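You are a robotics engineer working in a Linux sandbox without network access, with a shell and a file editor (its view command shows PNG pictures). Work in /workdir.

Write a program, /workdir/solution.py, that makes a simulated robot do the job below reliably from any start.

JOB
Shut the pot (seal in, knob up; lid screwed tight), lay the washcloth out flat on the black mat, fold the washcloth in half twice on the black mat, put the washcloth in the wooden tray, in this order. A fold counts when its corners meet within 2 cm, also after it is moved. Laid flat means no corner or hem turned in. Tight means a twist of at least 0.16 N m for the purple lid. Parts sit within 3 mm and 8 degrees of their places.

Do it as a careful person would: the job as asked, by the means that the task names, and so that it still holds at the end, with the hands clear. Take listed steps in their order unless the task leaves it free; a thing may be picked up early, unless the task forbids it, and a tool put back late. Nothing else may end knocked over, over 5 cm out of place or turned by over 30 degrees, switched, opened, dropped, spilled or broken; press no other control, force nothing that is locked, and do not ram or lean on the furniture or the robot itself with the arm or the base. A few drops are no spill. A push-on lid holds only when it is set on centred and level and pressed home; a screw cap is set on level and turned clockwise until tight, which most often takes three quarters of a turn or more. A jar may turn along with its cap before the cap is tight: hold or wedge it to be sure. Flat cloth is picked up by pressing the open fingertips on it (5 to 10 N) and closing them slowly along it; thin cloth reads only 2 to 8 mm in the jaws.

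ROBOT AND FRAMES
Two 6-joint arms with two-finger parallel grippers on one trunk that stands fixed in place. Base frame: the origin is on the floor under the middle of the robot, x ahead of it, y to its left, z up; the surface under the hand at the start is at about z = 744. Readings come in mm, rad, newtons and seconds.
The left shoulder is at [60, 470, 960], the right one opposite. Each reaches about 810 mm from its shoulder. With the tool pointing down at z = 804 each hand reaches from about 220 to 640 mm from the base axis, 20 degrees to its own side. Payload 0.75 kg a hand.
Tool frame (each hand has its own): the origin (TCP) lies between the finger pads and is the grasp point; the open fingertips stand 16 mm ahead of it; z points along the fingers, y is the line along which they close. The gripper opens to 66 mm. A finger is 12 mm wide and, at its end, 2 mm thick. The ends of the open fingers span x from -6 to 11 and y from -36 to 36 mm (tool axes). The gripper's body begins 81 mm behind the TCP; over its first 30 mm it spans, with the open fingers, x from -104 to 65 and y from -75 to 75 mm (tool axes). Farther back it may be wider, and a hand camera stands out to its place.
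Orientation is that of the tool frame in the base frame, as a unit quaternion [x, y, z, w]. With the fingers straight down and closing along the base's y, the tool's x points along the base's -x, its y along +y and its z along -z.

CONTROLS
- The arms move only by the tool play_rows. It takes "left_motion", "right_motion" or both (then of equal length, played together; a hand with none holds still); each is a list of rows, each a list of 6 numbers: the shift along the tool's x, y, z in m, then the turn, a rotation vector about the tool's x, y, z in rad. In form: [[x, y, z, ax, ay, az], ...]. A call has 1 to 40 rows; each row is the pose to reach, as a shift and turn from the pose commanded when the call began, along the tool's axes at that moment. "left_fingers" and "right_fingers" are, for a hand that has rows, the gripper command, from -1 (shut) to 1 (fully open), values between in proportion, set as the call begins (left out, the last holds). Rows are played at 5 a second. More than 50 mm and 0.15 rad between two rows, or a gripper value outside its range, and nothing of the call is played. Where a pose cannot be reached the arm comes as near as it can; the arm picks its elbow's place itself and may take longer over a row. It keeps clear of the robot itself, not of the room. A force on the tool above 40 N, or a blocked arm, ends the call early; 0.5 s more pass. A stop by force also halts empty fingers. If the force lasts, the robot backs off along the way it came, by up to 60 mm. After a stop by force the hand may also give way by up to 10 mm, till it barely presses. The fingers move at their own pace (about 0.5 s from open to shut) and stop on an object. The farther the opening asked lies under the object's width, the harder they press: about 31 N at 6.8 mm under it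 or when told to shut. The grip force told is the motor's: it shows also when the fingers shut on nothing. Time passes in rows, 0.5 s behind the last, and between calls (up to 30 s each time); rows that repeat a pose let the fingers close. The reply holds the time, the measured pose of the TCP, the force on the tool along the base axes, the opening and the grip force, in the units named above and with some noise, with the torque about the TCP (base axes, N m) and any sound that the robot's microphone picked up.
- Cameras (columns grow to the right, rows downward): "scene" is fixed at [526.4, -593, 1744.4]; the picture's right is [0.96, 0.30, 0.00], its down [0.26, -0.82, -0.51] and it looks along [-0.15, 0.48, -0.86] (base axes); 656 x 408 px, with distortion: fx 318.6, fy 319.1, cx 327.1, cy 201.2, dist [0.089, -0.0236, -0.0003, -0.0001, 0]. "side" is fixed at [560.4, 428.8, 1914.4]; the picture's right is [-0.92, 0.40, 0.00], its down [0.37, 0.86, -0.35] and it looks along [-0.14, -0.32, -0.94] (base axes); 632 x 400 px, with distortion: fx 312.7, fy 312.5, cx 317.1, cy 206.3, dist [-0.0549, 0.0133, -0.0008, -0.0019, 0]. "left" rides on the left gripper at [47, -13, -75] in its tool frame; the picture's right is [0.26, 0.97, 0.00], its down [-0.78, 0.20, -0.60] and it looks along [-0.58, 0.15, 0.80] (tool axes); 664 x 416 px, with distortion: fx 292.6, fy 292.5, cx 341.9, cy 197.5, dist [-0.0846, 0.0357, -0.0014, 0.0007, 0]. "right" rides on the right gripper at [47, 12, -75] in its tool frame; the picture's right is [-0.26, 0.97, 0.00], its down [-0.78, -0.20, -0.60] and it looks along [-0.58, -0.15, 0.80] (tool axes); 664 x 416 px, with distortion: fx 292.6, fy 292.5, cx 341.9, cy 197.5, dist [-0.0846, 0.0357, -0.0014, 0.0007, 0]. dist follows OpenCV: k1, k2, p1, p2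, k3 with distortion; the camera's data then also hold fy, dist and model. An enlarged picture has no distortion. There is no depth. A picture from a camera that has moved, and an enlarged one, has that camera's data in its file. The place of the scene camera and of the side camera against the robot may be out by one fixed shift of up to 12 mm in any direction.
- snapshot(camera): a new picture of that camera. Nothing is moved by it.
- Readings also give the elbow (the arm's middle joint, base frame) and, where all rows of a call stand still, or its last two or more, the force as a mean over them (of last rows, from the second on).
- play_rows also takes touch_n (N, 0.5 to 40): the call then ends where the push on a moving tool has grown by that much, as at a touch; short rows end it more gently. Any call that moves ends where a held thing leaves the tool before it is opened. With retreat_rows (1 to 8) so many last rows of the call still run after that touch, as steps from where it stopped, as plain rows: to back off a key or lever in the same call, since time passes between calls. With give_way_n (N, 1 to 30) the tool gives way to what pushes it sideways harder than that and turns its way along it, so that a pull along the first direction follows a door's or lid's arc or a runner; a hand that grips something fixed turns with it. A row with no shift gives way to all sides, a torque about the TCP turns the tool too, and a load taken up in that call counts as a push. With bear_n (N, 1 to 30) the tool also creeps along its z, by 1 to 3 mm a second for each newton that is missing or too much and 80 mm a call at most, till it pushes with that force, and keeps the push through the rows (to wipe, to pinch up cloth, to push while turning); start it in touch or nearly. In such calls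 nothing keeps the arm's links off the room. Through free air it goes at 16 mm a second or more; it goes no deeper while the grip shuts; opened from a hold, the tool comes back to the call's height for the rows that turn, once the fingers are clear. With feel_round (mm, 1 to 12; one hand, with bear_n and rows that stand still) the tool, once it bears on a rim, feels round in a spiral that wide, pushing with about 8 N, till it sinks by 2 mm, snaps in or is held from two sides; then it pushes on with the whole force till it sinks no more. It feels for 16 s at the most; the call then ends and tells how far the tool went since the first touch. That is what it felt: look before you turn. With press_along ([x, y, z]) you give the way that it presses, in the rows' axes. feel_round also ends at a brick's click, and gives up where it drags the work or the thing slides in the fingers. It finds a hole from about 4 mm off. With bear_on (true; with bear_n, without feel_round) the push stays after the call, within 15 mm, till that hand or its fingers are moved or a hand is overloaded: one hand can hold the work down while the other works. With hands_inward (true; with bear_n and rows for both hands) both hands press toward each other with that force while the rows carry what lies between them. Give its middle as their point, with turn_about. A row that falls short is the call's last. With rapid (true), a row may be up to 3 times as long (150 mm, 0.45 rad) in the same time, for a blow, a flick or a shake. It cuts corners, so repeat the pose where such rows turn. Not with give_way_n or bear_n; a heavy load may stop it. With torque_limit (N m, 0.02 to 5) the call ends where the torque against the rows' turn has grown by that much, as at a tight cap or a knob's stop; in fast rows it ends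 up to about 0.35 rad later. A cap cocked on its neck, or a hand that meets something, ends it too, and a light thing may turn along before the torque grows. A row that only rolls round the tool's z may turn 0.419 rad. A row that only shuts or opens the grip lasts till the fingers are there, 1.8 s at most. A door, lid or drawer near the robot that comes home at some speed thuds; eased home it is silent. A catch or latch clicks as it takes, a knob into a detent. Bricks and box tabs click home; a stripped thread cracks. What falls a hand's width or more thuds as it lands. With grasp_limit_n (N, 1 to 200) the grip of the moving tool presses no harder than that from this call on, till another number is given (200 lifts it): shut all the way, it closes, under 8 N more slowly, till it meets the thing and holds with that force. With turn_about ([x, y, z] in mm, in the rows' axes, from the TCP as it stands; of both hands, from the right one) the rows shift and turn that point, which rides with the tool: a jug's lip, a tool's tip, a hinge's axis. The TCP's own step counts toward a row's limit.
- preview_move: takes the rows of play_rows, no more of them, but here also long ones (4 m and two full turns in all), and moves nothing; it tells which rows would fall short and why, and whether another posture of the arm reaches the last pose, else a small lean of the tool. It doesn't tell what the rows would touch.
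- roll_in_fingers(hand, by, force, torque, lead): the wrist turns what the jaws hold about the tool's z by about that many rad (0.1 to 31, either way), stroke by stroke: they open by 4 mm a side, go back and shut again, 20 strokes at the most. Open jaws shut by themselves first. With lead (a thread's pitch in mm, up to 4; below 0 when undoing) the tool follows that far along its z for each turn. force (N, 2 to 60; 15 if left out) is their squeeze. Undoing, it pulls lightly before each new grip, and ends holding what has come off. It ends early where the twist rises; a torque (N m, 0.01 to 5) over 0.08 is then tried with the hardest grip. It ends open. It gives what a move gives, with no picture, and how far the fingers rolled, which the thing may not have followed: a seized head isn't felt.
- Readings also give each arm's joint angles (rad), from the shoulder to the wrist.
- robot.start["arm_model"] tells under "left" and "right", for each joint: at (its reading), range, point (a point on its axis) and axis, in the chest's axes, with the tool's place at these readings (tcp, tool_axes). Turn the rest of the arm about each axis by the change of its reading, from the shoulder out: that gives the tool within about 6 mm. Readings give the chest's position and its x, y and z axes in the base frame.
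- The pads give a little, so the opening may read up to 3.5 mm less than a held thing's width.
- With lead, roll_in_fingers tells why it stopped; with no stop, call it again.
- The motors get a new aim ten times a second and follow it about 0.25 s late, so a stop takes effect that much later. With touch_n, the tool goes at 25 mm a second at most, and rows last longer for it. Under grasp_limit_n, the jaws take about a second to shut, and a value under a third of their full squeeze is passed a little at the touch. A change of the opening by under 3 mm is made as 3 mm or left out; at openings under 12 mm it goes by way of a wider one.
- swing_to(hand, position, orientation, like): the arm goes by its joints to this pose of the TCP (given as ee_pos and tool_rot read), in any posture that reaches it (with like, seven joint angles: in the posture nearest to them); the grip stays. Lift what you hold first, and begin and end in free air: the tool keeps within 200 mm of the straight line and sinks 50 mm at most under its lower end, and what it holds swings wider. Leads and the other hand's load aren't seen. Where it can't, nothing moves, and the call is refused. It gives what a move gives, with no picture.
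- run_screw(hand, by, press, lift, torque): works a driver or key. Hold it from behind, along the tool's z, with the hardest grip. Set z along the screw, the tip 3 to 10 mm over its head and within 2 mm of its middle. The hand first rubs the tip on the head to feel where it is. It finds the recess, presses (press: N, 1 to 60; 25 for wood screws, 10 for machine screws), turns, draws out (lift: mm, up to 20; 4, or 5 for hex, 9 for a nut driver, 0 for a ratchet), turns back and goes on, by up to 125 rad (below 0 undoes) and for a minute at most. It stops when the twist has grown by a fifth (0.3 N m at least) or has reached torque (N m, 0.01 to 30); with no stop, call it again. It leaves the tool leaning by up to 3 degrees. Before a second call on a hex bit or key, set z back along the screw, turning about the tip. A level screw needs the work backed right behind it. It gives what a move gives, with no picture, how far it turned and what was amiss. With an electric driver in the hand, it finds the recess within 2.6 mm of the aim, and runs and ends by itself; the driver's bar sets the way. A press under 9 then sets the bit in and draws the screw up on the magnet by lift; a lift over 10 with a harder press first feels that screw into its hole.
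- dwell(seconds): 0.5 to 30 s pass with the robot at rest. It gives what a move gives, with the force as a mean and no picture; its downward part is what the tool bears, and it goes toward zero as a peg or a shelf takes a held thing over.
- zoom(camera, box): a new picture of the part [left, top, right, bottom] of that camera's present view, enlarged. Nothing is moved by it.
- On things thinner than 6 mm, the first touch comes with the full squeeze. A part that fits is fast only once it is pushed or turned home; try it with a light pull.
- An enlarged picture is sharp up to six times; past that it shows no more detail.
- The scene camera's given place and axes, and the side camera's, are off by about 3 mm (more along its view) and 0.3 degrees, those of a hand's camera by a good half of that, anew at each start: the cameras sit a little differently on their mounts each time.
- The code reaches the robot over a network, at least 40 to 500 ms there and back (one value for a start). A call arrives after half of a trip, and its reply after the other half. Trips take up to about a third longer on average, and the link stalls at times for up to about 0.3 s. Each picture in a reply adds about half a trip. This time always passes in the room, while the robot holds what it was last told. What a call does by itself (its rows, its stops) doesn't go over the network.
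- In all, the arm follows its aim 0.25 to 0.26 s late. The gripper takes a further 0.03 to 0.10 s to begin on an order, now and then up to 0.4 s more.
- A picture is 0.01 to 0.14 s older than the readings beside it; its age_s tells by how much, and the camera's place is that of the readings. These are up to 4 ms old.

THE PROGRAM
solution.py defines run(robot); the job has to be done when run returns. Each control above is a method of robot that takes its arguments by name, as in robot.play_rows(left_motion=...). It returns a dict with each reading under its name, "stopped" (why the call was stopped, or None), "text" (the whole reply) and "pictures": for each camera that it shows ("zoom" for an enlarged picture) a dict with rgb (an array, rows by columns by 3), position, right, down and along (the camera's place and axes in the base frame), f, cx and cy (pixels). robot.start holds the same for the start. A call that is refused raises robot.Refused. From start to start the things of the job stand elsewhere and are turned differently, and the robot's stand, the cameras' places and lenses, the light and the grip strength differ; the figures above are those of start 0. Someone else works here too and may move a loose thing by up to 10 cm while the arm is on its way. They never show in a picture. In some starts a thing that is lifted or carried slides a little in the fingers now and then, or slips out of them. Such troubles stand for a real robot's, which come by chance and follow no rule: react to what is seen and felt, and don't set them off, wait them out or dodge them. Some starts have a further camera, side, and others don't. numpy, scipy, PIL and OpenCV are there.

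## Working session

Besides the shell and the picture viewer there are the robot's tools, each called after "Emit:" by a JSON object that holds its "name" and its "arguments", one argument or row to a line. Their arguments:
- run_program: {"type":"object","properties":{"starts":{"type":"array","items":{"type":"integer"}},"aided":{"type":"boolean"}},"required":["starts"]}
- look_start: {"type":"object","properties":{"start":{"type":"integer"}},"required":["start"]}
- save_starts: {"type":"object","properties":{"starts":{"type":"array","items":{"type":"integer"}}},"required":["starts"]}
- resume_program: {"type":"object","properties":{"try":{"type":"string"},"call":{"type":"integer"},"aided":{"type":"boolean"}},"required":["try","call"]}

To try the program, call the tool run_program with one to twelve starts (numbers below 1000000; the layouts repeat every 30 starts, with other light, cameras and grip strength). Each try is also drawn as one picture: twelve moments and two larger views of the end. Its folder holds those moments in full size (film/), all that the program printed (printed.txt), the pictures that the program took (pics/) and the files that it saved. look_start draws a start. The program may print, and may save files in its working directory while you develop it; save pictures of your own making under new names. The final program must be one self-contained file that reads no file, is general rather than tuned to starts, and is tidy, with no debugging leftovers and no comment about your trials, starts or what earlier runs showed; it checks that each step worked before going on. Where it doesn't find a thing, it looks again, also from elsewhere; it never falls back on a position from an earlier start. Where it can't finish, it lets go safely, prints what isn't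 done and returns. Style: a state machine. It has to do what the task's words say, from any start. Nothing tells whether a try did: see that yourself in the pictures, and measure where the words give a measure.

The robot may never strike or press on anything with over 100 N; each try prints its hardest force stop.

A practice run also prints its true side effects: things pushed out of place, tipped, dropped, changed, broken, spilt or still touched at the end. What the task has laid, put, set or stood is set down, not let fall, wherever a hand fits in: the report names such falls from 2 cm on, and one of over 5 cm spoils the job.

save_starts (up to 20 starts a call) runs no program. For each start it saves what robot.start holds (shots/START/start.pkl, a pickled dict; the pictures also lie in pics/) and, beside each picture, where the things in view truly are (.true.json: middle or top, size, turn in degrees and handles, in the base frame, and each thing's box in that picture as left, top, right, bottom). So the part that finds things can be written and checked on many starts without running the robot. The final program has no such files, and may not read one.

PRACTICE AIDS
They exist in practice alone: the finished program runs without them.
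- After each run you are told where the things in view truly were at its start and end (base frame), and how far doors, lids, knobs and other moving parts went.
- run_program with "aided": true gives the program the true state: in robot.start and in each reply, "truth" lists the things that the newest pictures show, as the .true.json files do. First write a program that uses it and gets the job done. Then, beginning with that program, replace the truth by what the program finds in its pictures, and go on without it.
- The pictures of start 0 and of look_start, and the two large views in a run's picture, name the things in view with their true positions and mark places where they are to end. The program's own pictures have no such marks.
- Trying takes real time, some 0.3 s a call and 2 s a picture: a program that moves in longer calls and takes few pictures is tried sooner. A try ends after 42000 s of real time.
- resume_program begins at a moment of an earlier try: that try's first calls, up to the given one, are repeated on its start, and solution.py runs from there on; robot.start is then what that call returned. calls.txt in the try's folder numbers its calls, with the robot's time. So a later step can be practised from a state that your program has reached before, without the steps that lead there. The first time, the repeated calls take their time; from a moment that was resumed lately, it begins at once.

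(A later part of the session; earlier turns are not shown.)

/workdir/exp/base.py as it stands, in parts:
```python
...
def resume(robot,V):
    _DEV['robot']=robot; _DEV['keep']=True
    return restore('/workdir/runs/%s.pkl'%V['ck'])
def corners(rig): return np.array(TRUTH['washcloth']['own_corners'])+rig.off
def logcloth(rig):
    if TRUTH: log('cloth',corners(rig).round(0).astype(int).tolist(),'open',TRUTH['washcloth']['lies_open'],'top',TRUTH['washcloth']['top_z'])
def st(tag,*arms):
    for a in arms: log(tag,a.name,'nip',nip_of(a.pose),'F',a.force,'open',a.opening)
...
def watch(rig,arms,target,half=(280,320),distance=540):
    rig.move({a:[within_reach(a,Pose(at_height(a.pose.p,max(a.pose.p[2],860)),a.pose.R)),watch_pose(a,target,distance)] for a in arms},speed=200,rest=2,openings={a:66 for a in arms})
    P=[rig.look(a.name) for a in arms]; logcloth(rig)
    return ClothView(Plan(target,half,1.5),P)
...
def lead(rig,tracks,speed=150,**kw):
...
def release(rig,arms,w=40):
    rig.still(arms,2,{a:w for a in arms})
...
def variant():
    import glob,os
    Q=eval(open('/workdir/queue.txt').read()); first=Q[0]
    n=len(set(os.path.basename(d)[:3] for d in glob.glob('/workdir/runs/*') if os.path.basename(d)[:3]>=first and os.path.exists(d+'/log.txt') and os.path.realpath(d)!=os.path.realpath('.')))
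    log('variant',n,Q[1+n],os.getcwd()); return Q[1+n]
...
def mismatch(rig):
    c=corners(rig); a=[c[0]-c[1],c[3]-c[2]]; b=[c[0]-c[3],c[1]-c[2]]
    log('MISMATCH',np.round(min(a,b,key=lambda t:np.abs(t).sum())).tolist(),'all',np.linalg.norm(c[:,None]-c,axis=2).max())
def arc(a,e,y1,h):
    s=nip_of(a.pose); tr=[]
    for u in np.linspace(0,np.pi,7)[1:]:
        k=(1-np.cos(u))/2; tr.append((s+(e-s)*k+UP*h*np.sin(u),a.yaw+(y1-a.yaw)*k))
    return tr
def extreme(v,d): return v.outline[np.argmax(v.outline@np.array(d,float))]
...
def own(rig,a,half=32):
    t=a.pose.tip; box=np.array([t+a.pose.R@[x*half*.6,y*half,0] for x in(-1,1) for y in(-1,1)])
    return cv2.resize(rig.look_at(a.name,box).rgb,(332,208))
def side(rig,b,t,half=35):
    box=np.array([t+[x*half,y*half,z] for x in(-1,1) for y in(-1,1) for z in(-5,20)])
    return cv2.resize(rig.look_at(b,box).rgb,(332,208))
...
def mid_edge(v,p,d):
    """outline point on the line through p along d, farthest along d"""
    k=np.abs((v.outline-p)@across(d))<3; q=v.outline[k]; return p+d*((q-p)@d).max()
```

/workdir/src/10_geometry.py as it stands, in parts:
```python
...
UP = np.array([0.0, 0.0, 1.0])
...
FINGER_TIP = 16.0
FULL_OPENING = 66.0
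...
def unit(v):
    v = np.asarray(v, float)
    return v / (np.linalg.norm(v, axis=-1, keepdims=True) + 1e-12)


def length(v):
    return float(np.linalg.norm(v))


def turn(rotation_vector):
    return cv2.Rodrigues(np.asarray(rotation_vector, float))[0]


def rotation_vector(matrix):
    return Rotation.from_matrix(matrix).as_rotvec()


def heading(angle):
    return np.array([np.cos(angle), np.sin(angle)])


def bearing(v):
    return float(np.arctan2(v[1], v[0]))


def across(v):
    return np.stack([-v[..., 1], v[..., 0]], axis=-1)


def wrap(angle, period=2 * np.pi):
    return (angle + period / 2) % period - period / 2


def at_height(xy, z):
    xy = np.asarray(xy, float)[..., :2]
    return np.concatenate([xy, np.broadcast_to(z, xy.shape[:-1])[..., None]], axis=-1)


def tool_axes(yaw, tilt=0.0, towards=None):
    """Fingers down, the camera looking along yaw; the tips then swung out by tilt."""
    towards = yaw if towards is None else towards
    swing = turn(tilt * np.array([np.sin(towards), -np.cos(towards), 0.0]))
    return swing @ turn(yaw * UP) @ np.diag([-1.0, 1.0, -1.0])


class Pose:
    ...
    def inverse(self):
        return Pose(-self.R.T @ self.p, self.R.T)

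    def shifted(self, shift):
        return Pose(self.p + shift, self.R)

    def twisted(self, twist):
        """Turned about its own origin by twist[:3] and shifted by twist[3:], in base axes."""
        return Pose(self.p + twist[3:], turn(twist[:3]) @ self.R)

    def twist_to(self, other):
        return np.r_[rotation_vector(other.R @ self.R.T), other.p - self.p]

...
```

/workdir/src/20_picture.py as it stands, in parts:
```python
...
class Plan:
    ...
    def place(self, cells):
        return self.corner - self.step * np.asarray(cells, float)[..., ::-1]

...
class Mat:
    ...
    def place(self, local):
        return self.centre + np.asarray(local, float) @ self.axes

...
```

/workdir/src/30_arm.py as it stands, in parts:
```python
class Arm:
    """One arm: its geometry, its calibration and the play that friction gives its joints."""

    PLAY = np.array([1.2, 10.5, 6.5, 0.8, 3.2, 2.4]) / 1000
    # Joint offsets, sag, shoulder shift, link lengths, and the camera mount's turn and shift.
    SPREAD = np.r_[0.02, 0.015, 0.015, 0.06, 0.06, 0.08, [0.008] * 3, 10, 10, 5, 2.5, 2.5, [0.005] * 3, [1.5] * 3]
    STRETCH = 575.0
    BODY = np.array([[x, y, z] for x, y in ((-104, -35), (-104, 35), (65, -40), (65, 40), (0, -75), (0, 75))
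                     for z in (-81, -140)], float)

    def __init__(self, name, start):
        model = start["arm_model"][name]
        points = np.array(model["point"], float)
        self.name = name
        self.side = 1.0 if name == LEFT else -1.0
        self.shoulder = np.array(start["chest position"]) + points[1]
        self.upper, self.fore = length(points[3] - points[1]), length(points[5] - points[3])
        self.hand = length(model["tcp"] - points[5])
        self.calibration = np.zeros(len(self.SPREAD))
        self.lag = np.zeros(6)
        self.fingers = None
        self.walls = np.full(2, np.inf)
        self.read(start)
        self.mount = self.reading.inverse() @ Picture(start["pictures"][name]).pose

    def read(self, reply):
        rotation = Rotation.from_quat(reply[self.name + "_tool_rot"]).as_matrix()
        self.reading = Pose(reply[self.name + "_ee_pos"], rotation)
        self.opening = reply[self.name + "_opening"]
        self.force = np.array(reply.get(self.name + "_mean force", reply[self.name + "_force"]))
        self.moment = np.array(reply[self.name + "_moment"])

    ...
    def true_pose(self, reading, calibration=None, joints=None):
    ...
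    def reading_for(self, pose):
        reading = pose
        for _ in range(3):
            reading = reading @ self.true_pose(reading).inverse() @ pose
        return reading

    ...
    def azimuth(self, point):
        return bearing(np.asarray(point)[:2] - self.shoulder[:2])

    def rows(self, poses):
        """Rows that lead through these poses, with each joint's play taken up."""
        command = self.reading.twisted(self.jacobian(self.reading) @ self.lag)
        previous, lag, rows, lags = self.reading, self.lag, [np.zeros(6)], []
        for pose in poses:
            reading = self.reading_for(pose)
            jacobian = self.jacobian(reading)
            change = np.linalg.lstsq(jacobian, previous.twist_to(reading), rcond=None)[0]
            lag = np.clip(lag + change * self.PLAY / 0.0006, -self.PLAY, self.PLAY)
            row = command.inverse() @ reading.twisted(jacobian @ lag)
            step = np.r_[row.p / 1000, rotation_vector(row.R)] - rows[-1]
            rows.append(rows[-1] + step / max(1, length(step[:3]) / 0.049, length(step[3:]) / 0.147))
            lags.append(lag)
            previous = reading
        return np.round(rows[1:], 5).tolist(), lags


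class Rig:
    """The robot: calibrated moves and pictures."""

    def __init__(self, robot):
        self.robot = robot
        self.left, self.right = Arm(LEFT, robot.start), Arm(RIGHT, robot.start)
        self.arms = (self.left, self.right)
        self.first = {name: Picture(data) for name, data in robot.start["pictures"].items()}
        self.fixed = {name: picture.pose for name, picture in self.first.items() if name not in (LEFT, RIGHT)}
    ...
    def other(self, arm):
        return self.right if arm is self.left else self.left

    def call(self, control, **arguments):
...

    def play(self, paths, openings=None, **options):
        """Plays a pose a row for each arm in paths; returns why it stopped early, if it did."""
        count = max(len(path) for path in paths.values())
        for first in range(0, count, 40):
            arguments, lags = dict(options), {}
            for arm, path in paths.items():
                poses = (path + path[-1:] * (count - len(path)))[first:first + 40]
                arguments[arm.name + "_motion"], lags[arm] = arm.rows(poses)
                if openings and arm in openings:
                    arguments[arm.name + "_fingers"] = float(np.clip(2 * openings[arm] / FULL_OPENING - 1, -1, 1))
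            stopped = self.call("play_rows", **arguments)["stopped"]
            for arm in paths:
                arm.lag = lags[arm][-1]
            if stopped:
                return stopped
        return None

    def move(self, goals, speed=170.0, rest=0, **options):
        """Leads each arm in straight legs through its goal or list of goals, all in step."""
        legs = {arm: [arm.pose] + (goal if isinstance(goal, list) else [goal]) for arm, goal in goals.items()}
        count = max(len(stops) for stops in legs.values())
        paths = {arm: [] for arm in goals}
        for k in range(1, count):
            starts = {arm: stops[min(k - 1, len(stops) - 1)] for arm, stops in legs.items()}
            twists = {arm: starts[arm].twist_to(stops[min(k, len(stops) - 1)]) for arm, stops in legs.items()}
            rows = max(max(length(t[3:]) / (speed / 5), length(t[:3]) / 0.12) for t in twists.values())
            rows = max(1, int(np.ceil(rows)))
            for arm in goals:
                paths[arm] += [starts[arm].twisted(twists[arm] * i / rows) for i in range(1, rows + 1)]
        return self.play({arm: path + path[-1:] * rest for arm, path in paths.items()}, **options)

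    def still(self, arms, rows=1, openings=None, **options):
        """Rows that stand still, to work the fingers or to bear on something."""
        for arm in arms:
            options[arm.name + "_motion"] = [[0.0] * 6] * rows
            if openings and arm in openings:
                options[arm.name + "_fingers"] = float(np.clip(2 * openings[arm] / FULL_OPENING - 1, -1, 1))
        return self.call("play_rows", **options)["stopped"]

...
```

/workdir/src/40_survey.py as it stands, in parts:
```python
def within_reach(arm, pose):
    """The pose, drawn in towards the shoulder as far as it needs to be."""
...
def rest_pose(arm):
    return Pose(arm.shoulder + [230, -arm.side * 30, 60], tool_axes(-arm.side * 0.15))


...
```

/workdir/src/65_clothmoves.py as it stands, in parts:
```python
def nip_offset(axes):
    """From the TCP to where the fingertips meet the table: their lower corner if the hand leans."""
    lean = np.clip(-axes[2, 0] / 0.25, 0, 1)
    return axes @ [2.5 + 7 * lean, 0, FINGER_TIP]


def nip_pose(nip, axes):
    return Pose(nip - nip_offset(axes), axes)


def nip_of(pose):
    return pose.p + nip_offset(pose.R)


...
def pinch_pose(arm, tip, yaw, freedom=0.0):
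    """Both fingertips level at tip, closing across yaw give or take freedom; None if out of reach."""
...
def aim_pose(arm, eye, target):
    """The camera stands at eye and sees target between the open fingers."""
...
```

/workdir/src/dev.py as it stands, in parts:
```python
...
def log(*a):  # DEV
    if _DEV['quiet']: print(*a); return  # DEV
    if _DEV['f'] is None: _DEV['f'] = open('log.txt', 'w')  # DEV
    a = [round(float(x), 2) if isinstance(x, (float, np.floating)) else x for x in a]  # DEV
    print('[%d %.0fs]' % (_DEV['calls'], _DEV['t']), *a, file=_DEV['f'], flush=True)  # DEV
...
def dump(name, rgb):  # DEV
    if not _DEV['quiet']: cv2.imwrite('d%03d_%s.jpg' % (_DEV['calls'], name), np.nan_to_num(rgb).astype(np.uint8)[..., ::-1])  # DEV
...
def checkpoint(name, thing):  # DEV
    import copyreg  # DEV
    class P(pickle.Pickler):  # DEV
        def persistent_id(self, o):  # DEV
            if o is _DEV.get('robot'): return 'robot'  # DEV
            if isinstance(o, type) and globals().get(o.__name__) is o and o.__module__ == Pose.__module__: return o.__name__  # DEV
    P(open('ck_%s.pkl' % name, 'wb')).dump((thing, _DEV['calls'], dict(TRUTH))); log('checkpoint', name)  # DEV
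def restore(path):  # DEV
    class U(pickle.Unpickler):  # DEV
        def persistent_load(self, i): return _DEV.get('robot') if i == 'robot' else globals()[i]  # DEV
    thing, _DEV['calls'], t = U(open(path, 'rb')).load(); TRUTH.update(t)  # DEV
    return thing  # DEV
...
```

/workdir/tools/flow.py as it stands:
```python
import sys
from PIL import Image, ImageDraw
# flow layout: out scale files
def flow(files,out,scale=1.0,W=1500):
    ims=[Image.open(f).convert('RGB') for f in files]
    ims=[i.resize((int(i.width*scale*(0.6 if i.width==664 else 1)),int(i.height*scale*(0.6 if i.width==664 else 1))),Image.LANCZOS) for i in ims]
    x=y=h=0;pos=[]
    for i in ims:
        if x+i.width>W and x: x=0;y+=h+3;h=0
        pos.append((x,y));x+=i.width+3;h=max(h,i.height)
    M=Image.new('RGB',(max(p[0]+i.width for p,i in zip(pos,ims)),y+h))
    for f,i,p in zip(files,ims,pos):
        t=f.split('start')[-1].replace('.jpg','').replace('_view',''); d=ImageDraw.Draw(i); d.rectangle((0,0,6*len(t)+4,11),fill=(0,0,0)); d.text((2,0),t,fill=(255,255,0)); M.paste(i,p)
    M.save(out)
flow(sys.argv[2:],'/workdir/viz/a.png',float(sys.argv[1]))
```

```bash
cd /workdir
python3 - <<'EOF'
import re
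p='/workdir/src/30_arm.py'; s=open(p).read()
s=s.replace('''    # Joint offsets, sag''','''    STIFFNESS = np.array([72, 265, 227, 47, 78, 12]) * 1000.0
    # Joint offsets, sag''')
s=s.replace('''        self.lag = np.zeros(6)
''','''        self.lag = np.zeros(6)
        self.strain = np.zeros(6)
''')
old=s[s.index('    def rows(self, poses):'):s.index('class Rig:')]
new='''    def pushing(self, pose, force):
        """The pose to aim at for the soft joints to push with this force at the fingertips of pose."""
        jacobian = self.jacobian(pose)
        torques = jacobian.T @ np.r_[np.cross(pose.tip - pose.p, force), force]
        return pose.twisted(jacobian @ (torques / self.STIFFNESS))

    @property
    def aim(self):
        """Where the hand would be if it touched nothing."""
        return self.true_pose(self.reading.twisted(self.strain))

    def rows(self, poses):
        """Rows that lead through these poses, with each joint's play taken up, and the play that is left."""
        previous = self.reading.twisted(self.strain)
        command = previous.twisted(self.jacobian(previous) @ self.lag)
        lag, rows = self.lag, [np.zeros(6)]
        for pose in poses:
            reading = self.reading_for(pose)
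            jacobian = self.jacobian(reading)
            change = np.linalg.lstsq(jacobian, previous.twist_to(reading), rcond=None)[0]
            lag = np.clip(lag + change * self.PLAY / 0.0006, -self.PLAY, self.PLAY)
            row = command.inverse() @ reading.twisted(jacobian @ lag)
            step = np.r_[row.p / 1000, rotation_vector(row.R)] - rows[-1]
            rows.append(rows[-1] + step / max(1, length(step[:3]) / 0.049, length(step[3:]) / 0.147))
            previous = reading
        return np.round(rows[1:], 5).tolist(), lag


'''
s=s.replace(old,new)
old=s[s.index('    def play(self'):s.index('    def move(self')]
new='''    def play(self, paths, openings=None, touching=False, **options):
        """Plays a pose a row for each arm in paths; returns why it stopped early, if it did."""
        count = max(len(path) for path in paths.values())
        for first in range(0, count, 40):
            arguments, lags, ends = dict(options), {}, {}
            for arm, path in paths.items():
                poses = (path + path[-1:] * (count - len(path)))[first:first + 40]
                arguments[arm.name + "_motion"], lags[arm] = arm.rows(poses)
                ends[arm] = arm.reading_for(poses[-1])
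                if openings and arm in openings:
                    arguments[arm.name + "_fingers"] = float(np.clip(2 * openings[arm] / FULL_OPENING - 1, -1, 1))
            stopped = self.call("play_rows", **arguments)["stopped"]
            for arm in paths:
                arm.lag = lags[arm]
                arm.strain = arm.reading.twist_to(ends[arm]) if touching and not stopped else np.zeros(6)
            if stopped:
                return stopped
        return None

'''
s=s.replace(old,new)
s=s.replace("legs = {arm: [arm.pose] +","legs = {arm: [arm.aim] +")
open(p,'w').write(s)
p='/workdir/exp/base.py'; s=open(p).read()
s=s.replace("""    return restore('/workdir/runs/%s.pkl'%V['ck'])""","""    out=restore('/workdir/runs/%s.pkl'%V['ck'])
    for a in out[0].arms:
        if not hasattr(a,'strain'): a.strain=np.zeros(6)
    return out""")
s+='''
def land(rig,goals,openings,force):
    rig.move({a:[within_reach(a,G.shifted([0,0,70])),G.shifted([0,0,30]),a.pushing(G,UP*12),a.pushing(G,UP*5)] for a,G in goals.items()},openings=openings,rest=1)
    rig.move({a:[a.pushing(G,UP*2),G,a.pushing(G,-UP*(force[a] if isinstance(force,dict) else force))] for a,G in goals.items()},speed=30,rest=1,touching=True)
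def shut(rig,arms,limit=30,rows=3):
    aims={a:a.reading.twisted(a.strain) for a in arms}
    rig.still(arms,rows,{a:0 for a in arms},grasp_limit_n=limit)
    for a in arms: a.strain=a.reading.twist_to(aims[a])
def scoop3(rig,a,edge,inward,deep=16,out=8,roll=0.1,force=7,freedom=0.0,z=745,film=None,cam='scene',limit=30):
    w=deep+out; C=edge+(deep-w/2)*inward
    P=pinch_pose(a,at_height(C,z),bearing(inward)+np.pi/2,freedom); c=across(heading(P.yaw)); c=c*np.sign(c@inward); a.yaw=P.yaw
    axes=turn(roll*at_height(-across(c),0.))@P.R
    G=Pose(at_height(C,z)-nip_offset(P.R)+FINGER_TIP*(P.R[:,2]-axes[:,2]),axes); nip=lambda: a.pose.tip+nip_offset(P.R)-FINGER_TIP*P.R[:,2]
    def rec(tag):
        n=nip(); log('  ',tag,'open',a.opening,'in %.1f side %.1f z %.1f'%((n[:2]-edge)@c,(n[:2]-edge)@across(c),n[2]-744),'roll %.3f'%(a.pose.R[2,1]*np.sign(a.pose.R[:2,1]@c)),'F',a.force)
        if film is not None: film.append(np.vstack([own(rig,a),side(rig,cam,at_height(edge,744))])); logcloth(rig)
    log('scoop',a.name,edge,'yaw',np.degrees(P.yaw),'tilt',np.degrees(np.arccos(-P.R[2,2])))
    land(rig,{a:G},{a:w},force); rec('landed')
    shut(rig,[a],limit); rec('shut')
    return (nip()[:2]-edge)@c
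'''
open(p,'w').write(s)
EOF
cat > exp/g2.py <<'EOF'
def main(robot):
    V=variant(); rig,mat=resume(robot,V); L,R=rig.arms
    v=watch(rig,[L,R],mat.place([-110,-40])); u=V['u']; Y=np.array([0,1.])
    p=mid_edge(v,extreme(v,[-1,1])*(1-u)+extreme(v,[1,1])*u,Y)
    if V['anchor']:
        t=at_height(p-Y*170,746); land(rig,{R:nip_pose(t,tool_axes(R.azimuth(t),0.45))},{R:0},V['anchor']); st('anchor',R)
    film=[]; got=scoop3(rig,L,p,-Y,film=film,cam='side',**V['kw'])
    if V['anchor']: rig.move({R:R.pose.shifted([0,-20,80])})
    s=nip_of(L.pose); lead(rig,{L:[(s+[0,5,25],L.yaw),(s+[0,V['pull'],30],L.yaw)]},speed=100,rest=2); st('pulled',L)
    film.append(np.vstack([own(rig,L),side(rig,'side',L.pose.tip)])); dump('scoop',np.hstack(film)); logcloth(rig)
    v=watch(rig,[R],mat.place([-110,-70]))
    q=mid_edge(v,extreme(v,[-1,-1])*(1-u)+extreme(v,[1,-1])*u,-Y)
    e=at_height(q+[0,got+V['end']],744+V['z'])
    tr=arc(L,e,0,V['h'])
    lead(rig,{L:tr},speed=100,rest=2); st('end',L); log('e',e)
    film=[side(rig,'scene',e+[0,40,0],80)]; logcloth(rig)
    release(rig,[L],26); rig.move({L:L.pose.shifted([0,-10,70])},speed=80)
    v=watch(rig,[L,R],mat.place([-110,-20])); mismatch(rig)
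    film+=[side(rig,'scene',e+[0,40,0],80)]; dump('fold',np.vstack(film))
    checkpoint('fold2',(rig,mat))
EOF
cat > queue.txt <<'EOF'
['021',
 dict(ck='014_start9/ck_fold1',u=0.5,end=14,z=28,h=100,pull=50,anchor=14,kw=dict(deep=52,out=8,roll=0.04,force=7,z=745.3)),
 dict(ck='014_start9/ck_fold1',u=0.5,end=14,z=28,h=115,pull=50,anchor=14,kw=dict(deep=37,out=7,roll=0.06,force=7,z=745.3)),
]
EOF
./mk exp/base.py exp/g2.py
```

```text
(no output)
```

Emit:
{"name": "resume_program", "arguments": {
  "try": "014_start9",
  "call": 87,
  "aided": true
}}

```text
start 9: the program ran to its end; ended at 227 s after 26 calls; force stops 0; side effects: none; picture: runs/021_start9/film.png
truly, at the start (base frame, mm): body butter pot middle [306.0, 319.0, 766.0], turned -93.0 degrees; white seal middle [394.0, 351.0, 746.0], turned 6.0 degrees; purple lid middle [368.0, 487.0, 750.0], turned 169.0 degrees; washcloth middle [550.0, 413.0, 762.0], its own corners [[563.0, 410.0, 741.0], [593.0, 322.0, 746.0], [496.0, 465.0, 741.0], [568.0, 547.0, 744.0]], 24% lying open; black mat top [490.0, 50.0, 744.0], turned -90.0 degrees; cloth tray top [534.0, -301.0, 746.0], turned -90.0 degrees
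truly, at the end (base frame, mm): body butter pot middle [306.0, 319.0, 766.0], turned -93.0 degrees; white seal middle [394.0, 351.0, 746.0], turned 6.0 degrees; purple lid middle [368.0, 487.0, 750.0], turned 169.0 degrees; washcloth middle [385.0, -18.0, 752.0], its own corners [[306.0, -73.0, 745.0], [315.0, -89.0, 745.0], [337.0, -15.0, 755.0], [347.0, -33.0, 769.0]], 24% lying open; black mat top [490.0, 50.0, 744.0], turned -90.0 degrees; cloth tray top [534.0, -301.0, 746.0], turned -90.0 degrees
```

Emit:
{"name": "resume_program", "arguments": {
  "try": "014_start9",
  "call": 87,
  "aided": true
}}

```text
start 9: the program ran to its end; ended at 227 s after 26 calls; force stops 0; side effects: none; picture: runs/022_start9/film.png
truly, at the start (base frame, mm): body butter pot middle [306.0, 319.0, 766.0], turned -93.0 degrees; white seal middle [394.0, 351.0, 746.0], turned 6.0 degrees; purple lid middle [368.0, 487.0, 750.0], turned 169.0 degrees; washcloth middle [550.0, 413.0, 762.0], its own corners [[563.0, 410.0, 741.0], [593.0, 322.0, 746.0], [496.0, 465.0, 741.0], [568.0, 547.0, 744.0]], 24% lying open; black mat top [490.0, 50.0, 744.0], turned -90.0 degrees; cloth tray top [534.0, -301.0, 746.0], turned -90.0 degrees
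truly, at the end (base frame, mm): body butter pot middle [306.0, 319.0, 766.0], turned -93.0 degrees; white seal middle [394.0, 351.0, 746.0], turned 6.0 degrees; purple lid middle [368.0, 487.0, 750.0], turned 169.0 degrees; washcloth middle [345.0, -20.0, 756.0], its own corners [[283.0, -74.0, 745.0], [314.0, -131.0, 745.0], [261.0, 59.0, 741.0], [279.0, -108.0, 744.0]], 25% lying open; black mat top [490.0, 50.0, 744.0], turned -90.0 degrees; cloth tray top [534.0, -301.0, 746.0], turned -90.0 degrees
```

```bash
cd /workdir && for r in 021 022; do cut -c1-200 runs/${r}_start9/log.txt | grep -v "view area\|variant\|checkp"; done; python3 tools/flow.py 0.85 $(for r in 021 022; do ls runs/${r}_start9/d*{scoop,fold}.jpg;  ls runs/${r}_start9/d*view.jpg | tail -1; done)
```

```text
[90 186s] cloth [[309, -138, 747], [309, -140, 745], [310, 153, 749], [310, 149, 753]] open 0.5 top 755.0
[92 194s] anchor right nip [383.8 -12.5 746.5] F [ 2.7  3.8 18.8] open 0.0
[92 194s] scoop left [383.5 156.9] yaw 0.0 tilt 0.0
[94 200s]    landed open 59.9 in 21.4 side 0.9 z 1.9 roll 0.039 F [ 3.  -2.5 14.5]
[96 200s] cloth [[309, -138, 747], [309, -140, 745], [310, 153, 749], [310, 149, 753]] open 0.5 top 756.0
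[97 202s]    shut open 9.0 in 22.9 side -0.5 z 2.5 roll 0.043 F [-1.   0.1 15.2]
[99 202s] cloth [[307, -134, 746], [309, -139, 745], [314, 157, 750], [317, 150, 761]] open 0.49 top 761.0
[101 208s] pulled left nip [381.4 183.8 773.9] F [ 4.5 -4.  -2.6] open 2.7
[103 208s] cloth [[310, -82, 745], [318, -97, 745], [325, 201, 745], [331, 207, 753]] open 0.47 top 789.0
[105 212s] cloth [[310, -81, 745], [318, -97, 745], [325, 201, 745], [331, 208, 753]] open 0.47 top 789.0
[106 218s] end left nip [387.9 -54.1 773.3] F [ 0.9 -1.6  1.7] open 2.7
[106 218s] e [384.2 -58.2 772. ]
[107 218s] cloth [[308, -77, 746], [318, -93, 745], [340, -19, 758], [337, -38, 769]] open 0.24 top 791.0
[112 225s] cloth [[309, -77, 745], [318, -93, 745], [340, -19, 755], [350, -37, 769]] open 0.24 top 784.0
[112 225s] MISMATCH [[-9.0, 16.0, 0.0], [10.0, -18.0, 14.0]] all 77.85
[113 225s] real seconds 111.67
[90 186s] cloth [[309, -138, 747], [309, -140, 745], [310, 153, 749], [310, 149, 753]] open 0.5 top 755.0
[92 194s] anchor right nip [383.4 -12.3 746.5] F [ 1.1  1.5 17.4] open 0.0
[92 194s] scoop left [383.5 156.9] yaw -0.0 tilt 0.0
[94 200s]    landed open 43.5 in 14.6 side 1.4 z 2.0 roll 0.061 F [ 0.2 -1.  11.5]
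[96 200s] cloth [[309, -138, 747], [309, -140, 745], [310, 153, 749], [310, 149, 753]] open 0.5 top 756.0
[97 202s]    shut open 2.9 in 14.1 side 1.0 z 2.6 roll 0.057 F [-1.4  1.2 15.6]
[99 202s] cloth [[308, -135, 746], [309, -140, 745], [310, 154, 748], [317, 153, 753]] open 0.49 top 760.0
[101 208s] pulled left nip [384.1 193.1 774.5] F [ 4.7 -4.3 -2.6] open 1.7
[103 208s] cloth [[285, -78, 745], [317, -135, 745], [309, 155, 748], [334, 206, 747]] open 0.36 top 788.0
[105 212s] cloth [[285, -78, 745], [317, -135, 745], [309, 155, 748], [334, 206, 747]] open 0.37 top 789.0
[106 218s] end left nip [ 335.1 -104.7  773. ] F [-2.6  5.4  1.4] open 1.7
[106 218s] e [ 329.5 -106.1  772. ]
[107 218s] cloth [[286, -77, 745], [317, -135, 745], [264, 51, 741], [275, -97, 764]] open 0.24 top 790.0
[112 226s] cloth [[286, -78, 745], [317, -135, 745], [264, 55, 741], [282, -112, 744]] open 0.25 top 788.0
[112 226s] MISMATCH [[-31.0, 57.0, 0.0], [18.0, -167.0, 3.0]] all 197.29
[113 226s] real seconds 119.42
```

View /workdir/viz/a.png

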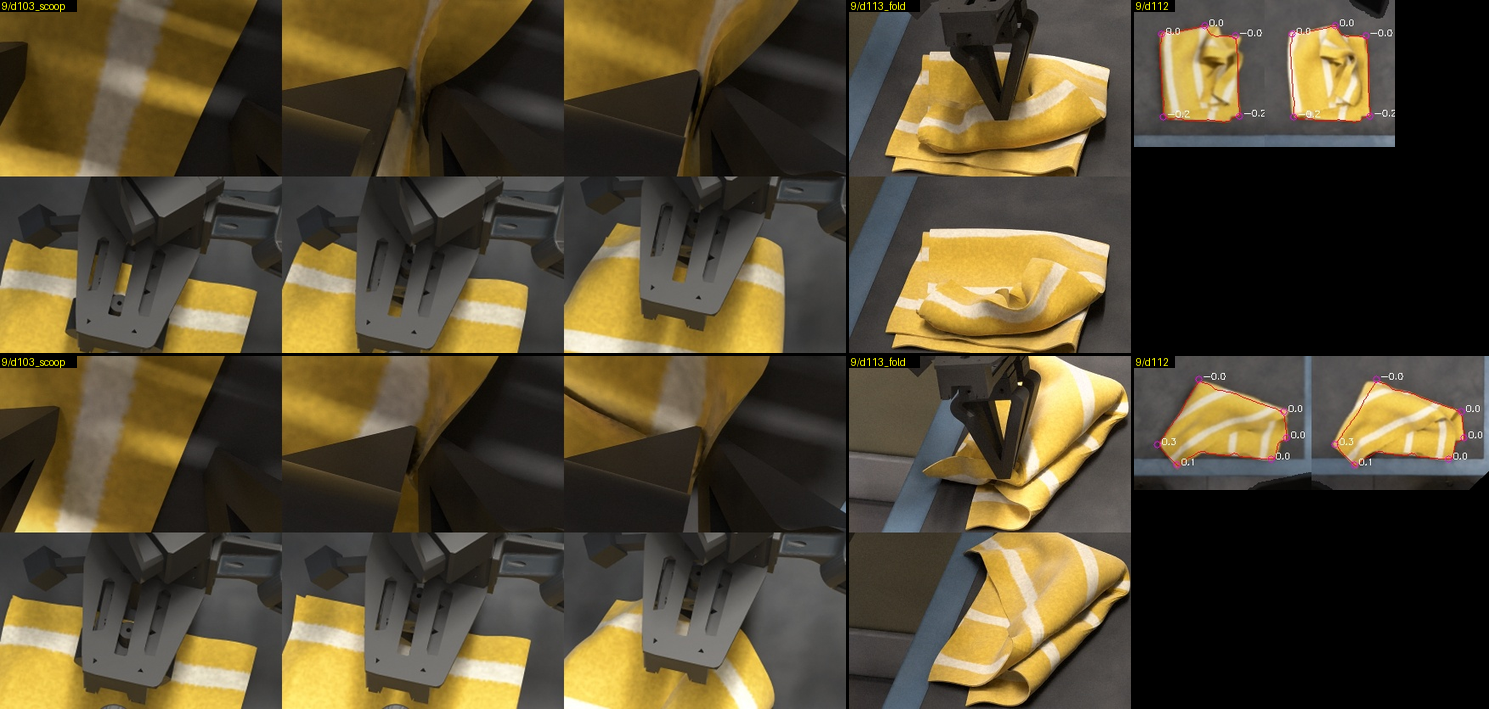

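```bash
cd /workdir
cat >> exp/base.py <<'EOF'
def rolled(a,point,inward,roll,w,flip=None):
    """pose with the outer fingertip's face at point"""
    az=a.azimuth(point); yaw=az+wrap(bearing(inward)+np.pi/2-az,np.pi) if flip is None else bearing(inward)+flip*np.pi/2
    axes=turn(roll*at_height(-across(inward),0.))@tool_axes(yaw)
    y=axes[:,1]*np.sign(axes[:2,1]@inward)
    P=Pose(point+y*w/2+UP*2*np.sin(roll)-axes@[2.5,0,FINGER_TIP],axes); P.yaw=yaw
    return P
def dustpan(rig,a,edge,inward,roll=.5,w=24,out=8,sweep=16,force=5,film=None,cam='scene',flip=None,stages=1,z=744.5):
    G=rolled(a,at_height(edge-out*inward,z),inward,roll,w,flip); a.yaw=G.yaw
    def rec(tag):
        P=a.pose; y=P.R[:,1]*np.sign(P.R[:2,1]@inward); n=P.p+P.R@[2.5,0,FINGER_TIP]-y*a.opening/2-UP*2*np.sin(roll)
        log('  ',tag,'open',a.opening,'in %.1f side %.1f z %.1f'%((n[:2]-edge)@inward,(n[:2]-edge)@across(inward),n[2]-744),'F',a.force)
        if film is not None and tag!='landed': film.append(np.vstack([own(rig,a,26),side(rig,cam,at_height(edge+10*inward,744),22)])); logcloth(rig)
    land(rig,{a:G},{a:w},force); rec('landed')
    for k in range(1,stages+1):
        E=G.shifted(at_height(inward,0.)*(out+sweep)*k/stages)
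        rig.move({a:a.pushing(E,at_height(inward*force*.7,-force))},speed=40,rest=2,touching=True); rec('swept')
    S=rolled(a,at_height(edge+sweep*inward,z+1),inward,roll,3,flip)
    rig.play({a:[S]*4},{a:0},touching=True,grasp_limit_n=30); rec('shut')
    return rec
EOF
cat > exp/g3.py <<'EOF'
def main(robot):
    V=variant(); rig,mat=resume(robot,V); L,R=rig.arms
    v=watch(rig,[L,R],mat.place([-110,-40])); rows=[]
    for a,kw in zip(rig.arms,V['kw']):
        b=rig.other(a); p=extreme(v,[-1,a.side]); inw=unit([1,-a.side])
        rig.move({a:rest_pose(a),b:aim_pose(b,np.array([p[0]-90,p[1]-a.side*230,850]),at_height(p,744))},rest=1,openings={b:66})
        film=[]; rec=dustpan(rig,a,p,inw,film=film,cam=b.name,**kw)
        S=a.pose; rig.move({a:S.shifted(at_height(inw*5,22.))},speed=80,rest=2); rec('lifted')
        rig.move({a:S},speed=80); release(rig,[a],24); rig.move({a:S.shifted(at_height(-inw*30,15.))},speed=80); rig.move({a:a.pose.shifted([0,0,90])})
        rows.append(np.hstack(film))
    dump('scoop',np.vstack(rows))
EOF
cat > queue.txt <<'EOF'
['023',
 dict(ck='014_start9/ck_fold1',kw=[dict(roll=.5,w=24,sweep=18,stages=2)]*2),
]
EOF
./mk exp/base.py exp/g3.py
```

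```text
(no output)
```

Emit:
{"name": "resume_program", "arguments": {
  "try": "014_start9",
  "call": 87,
  "aided": true
}}

```text
start 9: the program ran to its end; ended at 243 s after 41 calls; force stops 2, the hardest at 60 N; side effects: none; picture: runs/023_start9/film.png
truly, at the start (base frame, mm): body butter pot middle [306.0, 319.0, 766.0], turned -93.0 degrees; white seal middle [394.0, 351.0, 746.0], turned 6.0 degrees; purple lid middle [368.0, 487.0, 750.0], turned 169.0 degrees; washcloth middle [550.0, 413.0, 762.0], its own corners [[563.0, 410.0, 741.0], [593.0, 322.0, 746.0], [496.0, 465.0, 741.0], [568.0, 547.0, 744.0]], 24% lying open; black mat top [490.0, 50.0, 744.0], turned -90.0 degrees; cloth tray top [534.0, -301.0, 746.0], turned -90.0 degrees
truly, at the end (base frame, mm): body butter pot middle [306.0, 319.0, 766.0], turned -93.0 degrees; white seal middle [394.0, 351.0, 746.0], turned 6.0 degrees; purple lid middle [368.0, 487.0, 750.0], turned 169.0 degrees; washcloth middle [372.0, 5.0, 747.0], its own corners [[303.0, -138.0, 745.0], [316.0, -124.0, 745.0], [311.0, 154.0, 748.0], [302.0, 143.0, 755.0]], 50% lying open; black mat top [490.0, 50.0, 744.0], turned -90.0 degrees; cloth tray top [534.0, -301.0, 746.0], turned -90.0 degrees; wooden tray middle [534.0, -301.0, 754.0], turned -90.0 degrees
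```

```bash
cd /workdir && for r in 023; do cut -c1-200 runs/${r}_start9/log.txt | grep -v "view area\|variant\|checkp"; done; python3 tools/flow.py 0.9 runs/023_start9/d*scoop.jpg
```

```text
[90 186s] cloth [[309, -138, 747], [309, -140, 745], [310, 153, 749], [310, 149, 753]] open 0.5 top 755.0
[93 198s]    landed open 22.5 in -6.3 side 2.9 z 0.7 F [ 4.4 -3.4  6.7]
[94 200s]    stopped: stopped in row 4 (left hand): the force on the tool passed its limit at 60 N (the readings are from after the stop); the commanded pose is now the measured one
[94 200s]    told: {'stopped in row 4 (left hand)': 'the force on the tool passed its limit at 60 N (the readings are from after the stop); the commanded pose is now the measured one'}
[94 200s]    swept open 24.2 in -4.5 side 2.9 z 1.0 F [ 0.2  0.7 -0.1]
[96 200s] cloth [[309, -138, 747], [309, -140, 745], [310, 153, 748], [310, 149, 753]] open 0.5 top 755.0
[97 203s]    swept open 24.6 in 13.1 side 1.5 z 0.5 F [-6.   7.1  9.1]
[99 203s] cloth [[309, -138, 747], [309, -140, 745], [318, 145, 755], [316, 142, 763]] open 0.5 top 763.0
[100 205s]    shut open 2.1 in 19.3 side 1.7 z 6.1 F [ 3.3 -3.9 -0. ]
[102 205s] cloth [[309, -138, 747], [309, -140, 745], [322, 142, 758], [317, 141, 764]] open 0.5 top 764.0
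[103 208s]    lifted open 2.1 in 21.8 side 2.8 z 29.2 F [ 0.9 -0.6 -1.7]
[105 208s] cloth [[309, -138, 747], [309, -140, 745], [325, 140, 782], [321, 139, 788]] open 0.49 top 788.0
[112 226s]    landed open 23.2 in -5.7 side -3.6 z 1.9 F [1.9 1.2 8.3]
[113 228s]    stopped: stopped in row 4 (right hand): the force on the tool passed its limit at 46 N (the readings are from after the stop); the commanded pose is now the measured one
[113 228s]    told: {'stopped in row 4 (right hand)': 'the force on the tool passed its limit at 46 N (the readings are from after the stop); the commanded pose is now the measured one'}
[113 228s]    swept open 24.1 in -3.0 side -3.9 z 1.9 F [-0.2  0.4 -0.1]
[115 228s] cloth [[309, -138, 747], [309, -140, 745], [313, 150, 749], [310, 148, 757]] open 0.5 top 757.0
[116 231s]    swept open 24.9 in 12.6 side -1.5 z 1.8 F [-10.9 -14.6  18. ]
[118 231s] cloth [[314, -132, 751], [316, -130, 745], [313, 150, 749], [310, 148, 757]] open 0.5 top 761.0
[119 234s]    shut open 2.2 in 19.6 side -0.5 z 8.0 F [ 2.7  2.9 -0.8]
[121 234s] cloth [[318, -126, 757], [323, -125, 748], [314, 150, 748], [305, 140, 755]] open 0.49 top 763.0
[122 236s]    lifted open 2.2 in 22.2 side -1.1 z 30.0 F [ 1.   0.4 -2. ]
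[124 236s] cloth [[320, -124, 780], [325, -123, 770], [314, 150, 748], [305, 140, 754]] open 0.48 top 785.0
[128 243s] real seconds 101.38
```

View /workdir/viz/a.png

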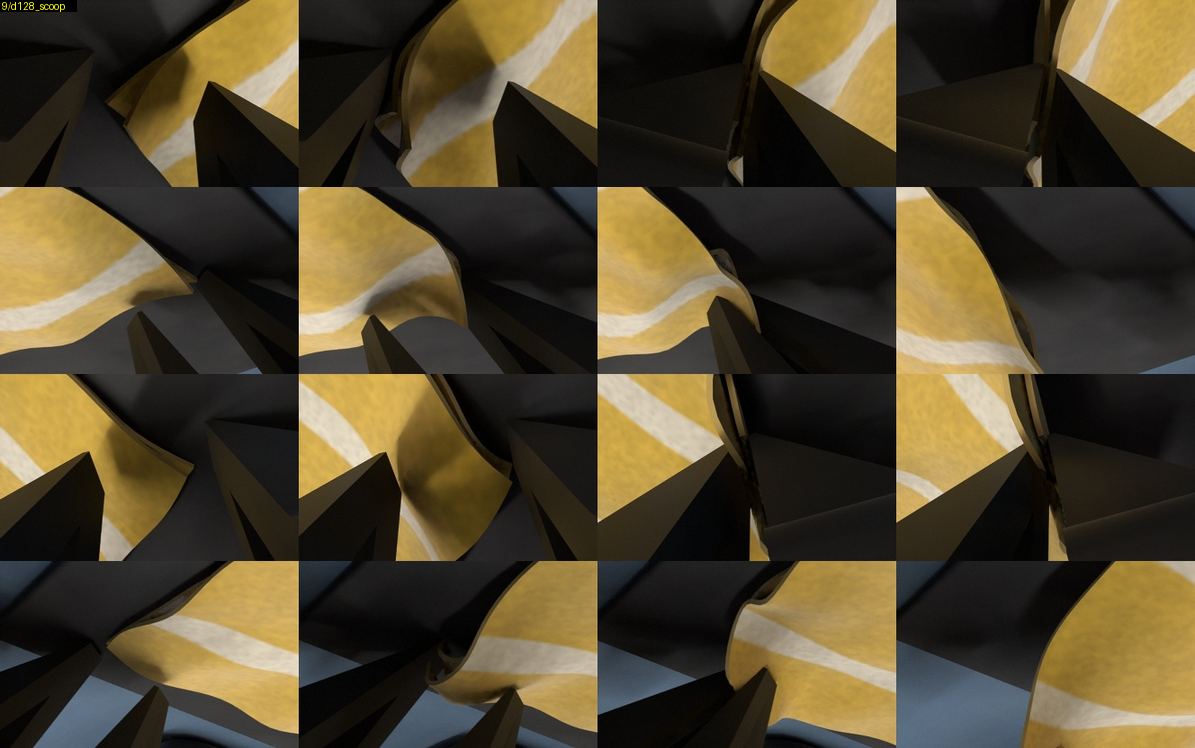

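```bash
cd /workdir
python3 - <<'EOF'
p='/workdir/exp/base.py'; s=open(p).read()
s=s[:s.index('def dustpan(')]+'''def dustpan(rig,a,edge,inward,roll=.5,w=24,sweep=16,sink=.4,film=None,cam='scene',flip=None,ref=None,speed=20,stages=1):
    def at(d,z,w=w): return rolled(a,at_height(edge+d*inward,z),inward,roll,w,flip)
    def lip():
        P=a.pose; y=P.R[:,1]*np.sign(P.R[:2,1]@inward); return P.p+P.R@[2.5,0,FINGER_TIP]-y*a.opening/2-UP*2*np.sin(roll)
    def rec(tag,pic=True):
        n=lip(); log('  ',tag,'open',a.opening,'in %.1f side %.1f z %.1f'%((n[:2]-edge)@inward,(n[:2]-edge)@across(inward),n[2]-744),'F',a.force)
        if film is not None and pic: film.append(np.vstack([own(rig,a,26),side(rig,cam,at_height(edge+10*inward,744),26)])); logcloth(rig)
    G=rolled(a,at_height(edge-20*inward if ref is None else ref,744),inward,roll,w,flip); a.yaw=G.yaw
    land(rig,{a:G},{a:w},4); rec('touch',0); z=lip()[2]; w=a.opening
    rig.move({a:[at(-30,z+9,w),at(-42,z+7,w),at(-20,z+2,w)]},speed=60,rest=1); rec('runup',0)
    rig.move({a:[at(-6,z-sink,w)]},speed=speed,rest=1,touching=True); rec('down',0)
    for k in range(1,stages+1):
        rig.move({a:[at(-6+(sweep+6)*k/stages,z-sink,w)]},speed=speed,rest=1,touching=True,touch_n=14); rec('swept')
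    S=at(sweep,z+1,3)
    rig.play({a:[S]*4},{a:0},touching=True,grasp_limit_n=30); rec('shut')
    return (nip_of(a.pose)[:2]-edge)@inward
'''
open(p,'w').write(s)
EOF
cat > exp/g4.py <<'EOF'
def main(robot):
    V=variant(); rig,mat=resume(robot,V); L,R=rig.arms
    v=watch(rig,[L,R],mat.place([-110,-40])); u=V['u']; Y=np.array([0,1.])
    p=mid_edge(v,extreme(v,[-1,1])*(1-u)+extreme(v,[1,1])*u,Y)
    rig.move({R:aim_pose(R,np.array([p[0]-150,p[1]-200,860]),at_height(p,744))},rest=1)
    film=[]; got=dustpan(rig,L,p,-Y,film=film,cam='right',**V['kw']); r0=V['kw']['roll']
    def at(t,roll): return nip_pose(np.array(t),turn(roll*np.array([-1.,0,0]))@tool_axes(0))
    s=nip_of(L.pose); s2=s+[0,V['pull'],35]
    rig.move({L:[at(s+[0,5,20],r0),at(s2,0)]},speed=100,rest=2); st('pulled',L)
    film.append(np.vstack([own(rig,L),side(rig,'right',L.pose.tip,50)])); dump('scoop',np.hstack(film)); logcloth(rig)
    v=watch(rig,[R],mat.place([-110,-70]))
    q=mid_edge(v,extreme(v,[-1,-1])*(1-u)+extreme(v,[1,-1])*u,-Y)
    e=at_height(q+[0,got+V['end']],744+V['z'])
    tr=[at(s2+(e-s2)*(1-np.cos(t))/2+UP*V['h']*np.sin(t),V['roll']*t/np.pi) for t in np.linspace(0,np.pi,9)[1:]]
    rig.move({L:tr},speed=100,rest=2); st('end',L); log('e',e)
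    film=[side(rig,'scene',e+[0,40,0],80)]; logcloth(rig)
    release(rig,[L],26); P=L.pose; rig.move({L:[P.shifted([0,-25,0]),P.shifted([0,-30,70])]},speed=80)
    v=watch(rig,[L,R],mat.place([-110,-20])); mismatch(rig)
    film+=[side(rig,'scene',e+[0,40,0],80)]; dump('fold',np.vstack(film))
    checkpoint('fold2',(rig,mat))
EOF
cat > queue.txt <<'EOF'
['024',
 dict(ck='014_start9/ck_fold1',u=0.5,end=3,z=24,h=105,pull=90,roll=0,kw=dict(roll=.5,w=24,sweep=18,stages=2)),
]
EOF
./mk exp/base.py exp/g4.py
cat > lg <<'EOF'
#!/bin/bash
# lg RUNDIR... : short log
cd /workdir; for r in "$@"; do echo "== $r"; grep -v "view area\|variant\|checkp\|told: {'stopped" runs/$r*/log.txt -h | cut -c1-${W:-190} | awk '{k=$0; sub(/^\[[^]]*\] /,"",k); if(k!=p)print; p=k}'; done
EOF
chmod +x lg
```

```text
(no output)
```

Emit:
{"name": "resume_program", "arguments": {
  "try": "014_start9",
  "call": 87,
  "aided": true
}}

```text
start 9: the program ran to its end; ended at 230 s after 30 calls; force stops 0; side effects: none; picture: runs/024_start9/film.png
truly, at the start (base frame, mm): body butter pot middle [306.0, 319.0, 766.0], turned -93.0 degrees; white seal middle [394.0, 351.0, 746.0], turned 6.0 degrees; purple lid middle [368.0, 487.0, 750.0], turned 169.0 degrees; washcloth middle [550.0, 413.0, 762.0], its own corners [[563.0, 410.0, 741.0], [593.0, 322.0, 746.0], [496.0, 465.0, 741.0], [568.0, 547.0, 744.0]], 24% lying open; black mat top [490.0, 50.0, 744.0], turned -90.0 degrees; cloth tray top [534.0, -301.0, 746.0], turned -90.0 degrees
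truly, at the end (base frame, mm): body butter pot middle [306.0, 319.0, 766.0], turned -93.0 degrees; white seal middle [394.0, 351.0, 746.0], turned 6.0 degrees; purple lid middle [368.0, 487.0, 750.0], turned 169.0 degrees; washcloth middle [377.0, 25.0, 748.0], its own corners [[307.0, -30.0, 746.0], [311.0, -37.0, 745.0], [304.0, -49.0, 757.0], [308.0, -61.0, 745.0]], 28% lying open; black mat top [490.0, 50.0, 744.0], turned -90.0 degrees; cloth tray top [534.0, -301.0, 746.0], turned -90.0 degrees
```

```bash
cd /workdir && ./lg 024; python3 tools/flow.py 0.85 $(for r in 024; do ls runs/${r}_start9/d*{scoop,fold}.jpg;  ls runs/${r}_start9/d*view.jpg | tail -1; done)
```

```text
== 024
[90 186s] cloth [[309, -138, 747], [309, -140, 745], [310, 153, 749], [310, 149, 753]] open 0.5 top 755.0
[93 196s]    touch open 23.7 in -19.1 side -0.2 z 0.5 F [1.3 0.2 8. ]
[94 198s]    runup open 24.2 in -19.2 side -0.6 z 2.2 F [-4.3  1.8  2.1]
[95 200s]    down open 24.2 in -7.1 side 0.8 z 0.6 F [-5.3  4.2  5.6]
[96 202s]    swept open 24.4 in 1.6 side 3.4 z 0.7 F [-5.5  5.8  6.6]
[98 202s] cloth [[309, -138, 747], [309, -140, 745], [310, 153, 749], [310, 149, 753]] open 0.5 top 755.0
[99 204s]    swept open 24.4 in 12.4 side 3.8 z 0.9 F [-3.1  5.2  5.1]
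[101 204s] cloth [[309, -138, 747], [309, -140, 745], [311, 154, 747], [311, 150, 752]] open 0.49 top 760.0
[102 207s]    shut open 3.6 in 21.1 side -0.9 z 4.3 F [ 3.4 -3.8 -0.5]
[104 207s] cloth [[308, -135, 746], [309, -139, 745], [314, 157, 745], [312, 156, 750]] open 0.48 top 764.0
[105 210s] pulled left nip [383.8 224.1 785.7] F [ 0.4 -0.  -3.8] open 3.5
[107 210s] cloth [[312, -39, 745], [315, -45, 745], [321, 250, 762], [321, 249, 771]] open 0.47 top 802.0
[109 214s] cloth [[312, -39, 745], [315, -45, 745], [322, 250, 763], [322, 249, 772]] open 0.47 top 803.0
[110 220s] end left nip [382.2 -16.4 763.8] F [-5.4  8.1  1.4] open 3.5
[110 220s] e [383.5 -18.5 768. ]
[111 220s] cloth [[310, -34, 747], [315, -41, 745], [314, 8, 753], [315, 4, 766]] open 0.23 top 786.0
[113 224s]    told: {'left hand out of reach, approached as far as the arm can': 'row 5 (row 5: joint 2 at its end (1 is at the shoulder); short by 14.0 mm and 0.0 rad)'}
[116 228s] cloth [[310, -34, 746], [314, -41, 745], [307, -53, 757], [311, -65, 745]] open 0.28 top 760.0
[116 228s] MISMATCH [[-4.0, 7.0, 1.0], [4.0, -12.0, -12.0]] all 31.03
[117 228s] real seconds 87.88
```

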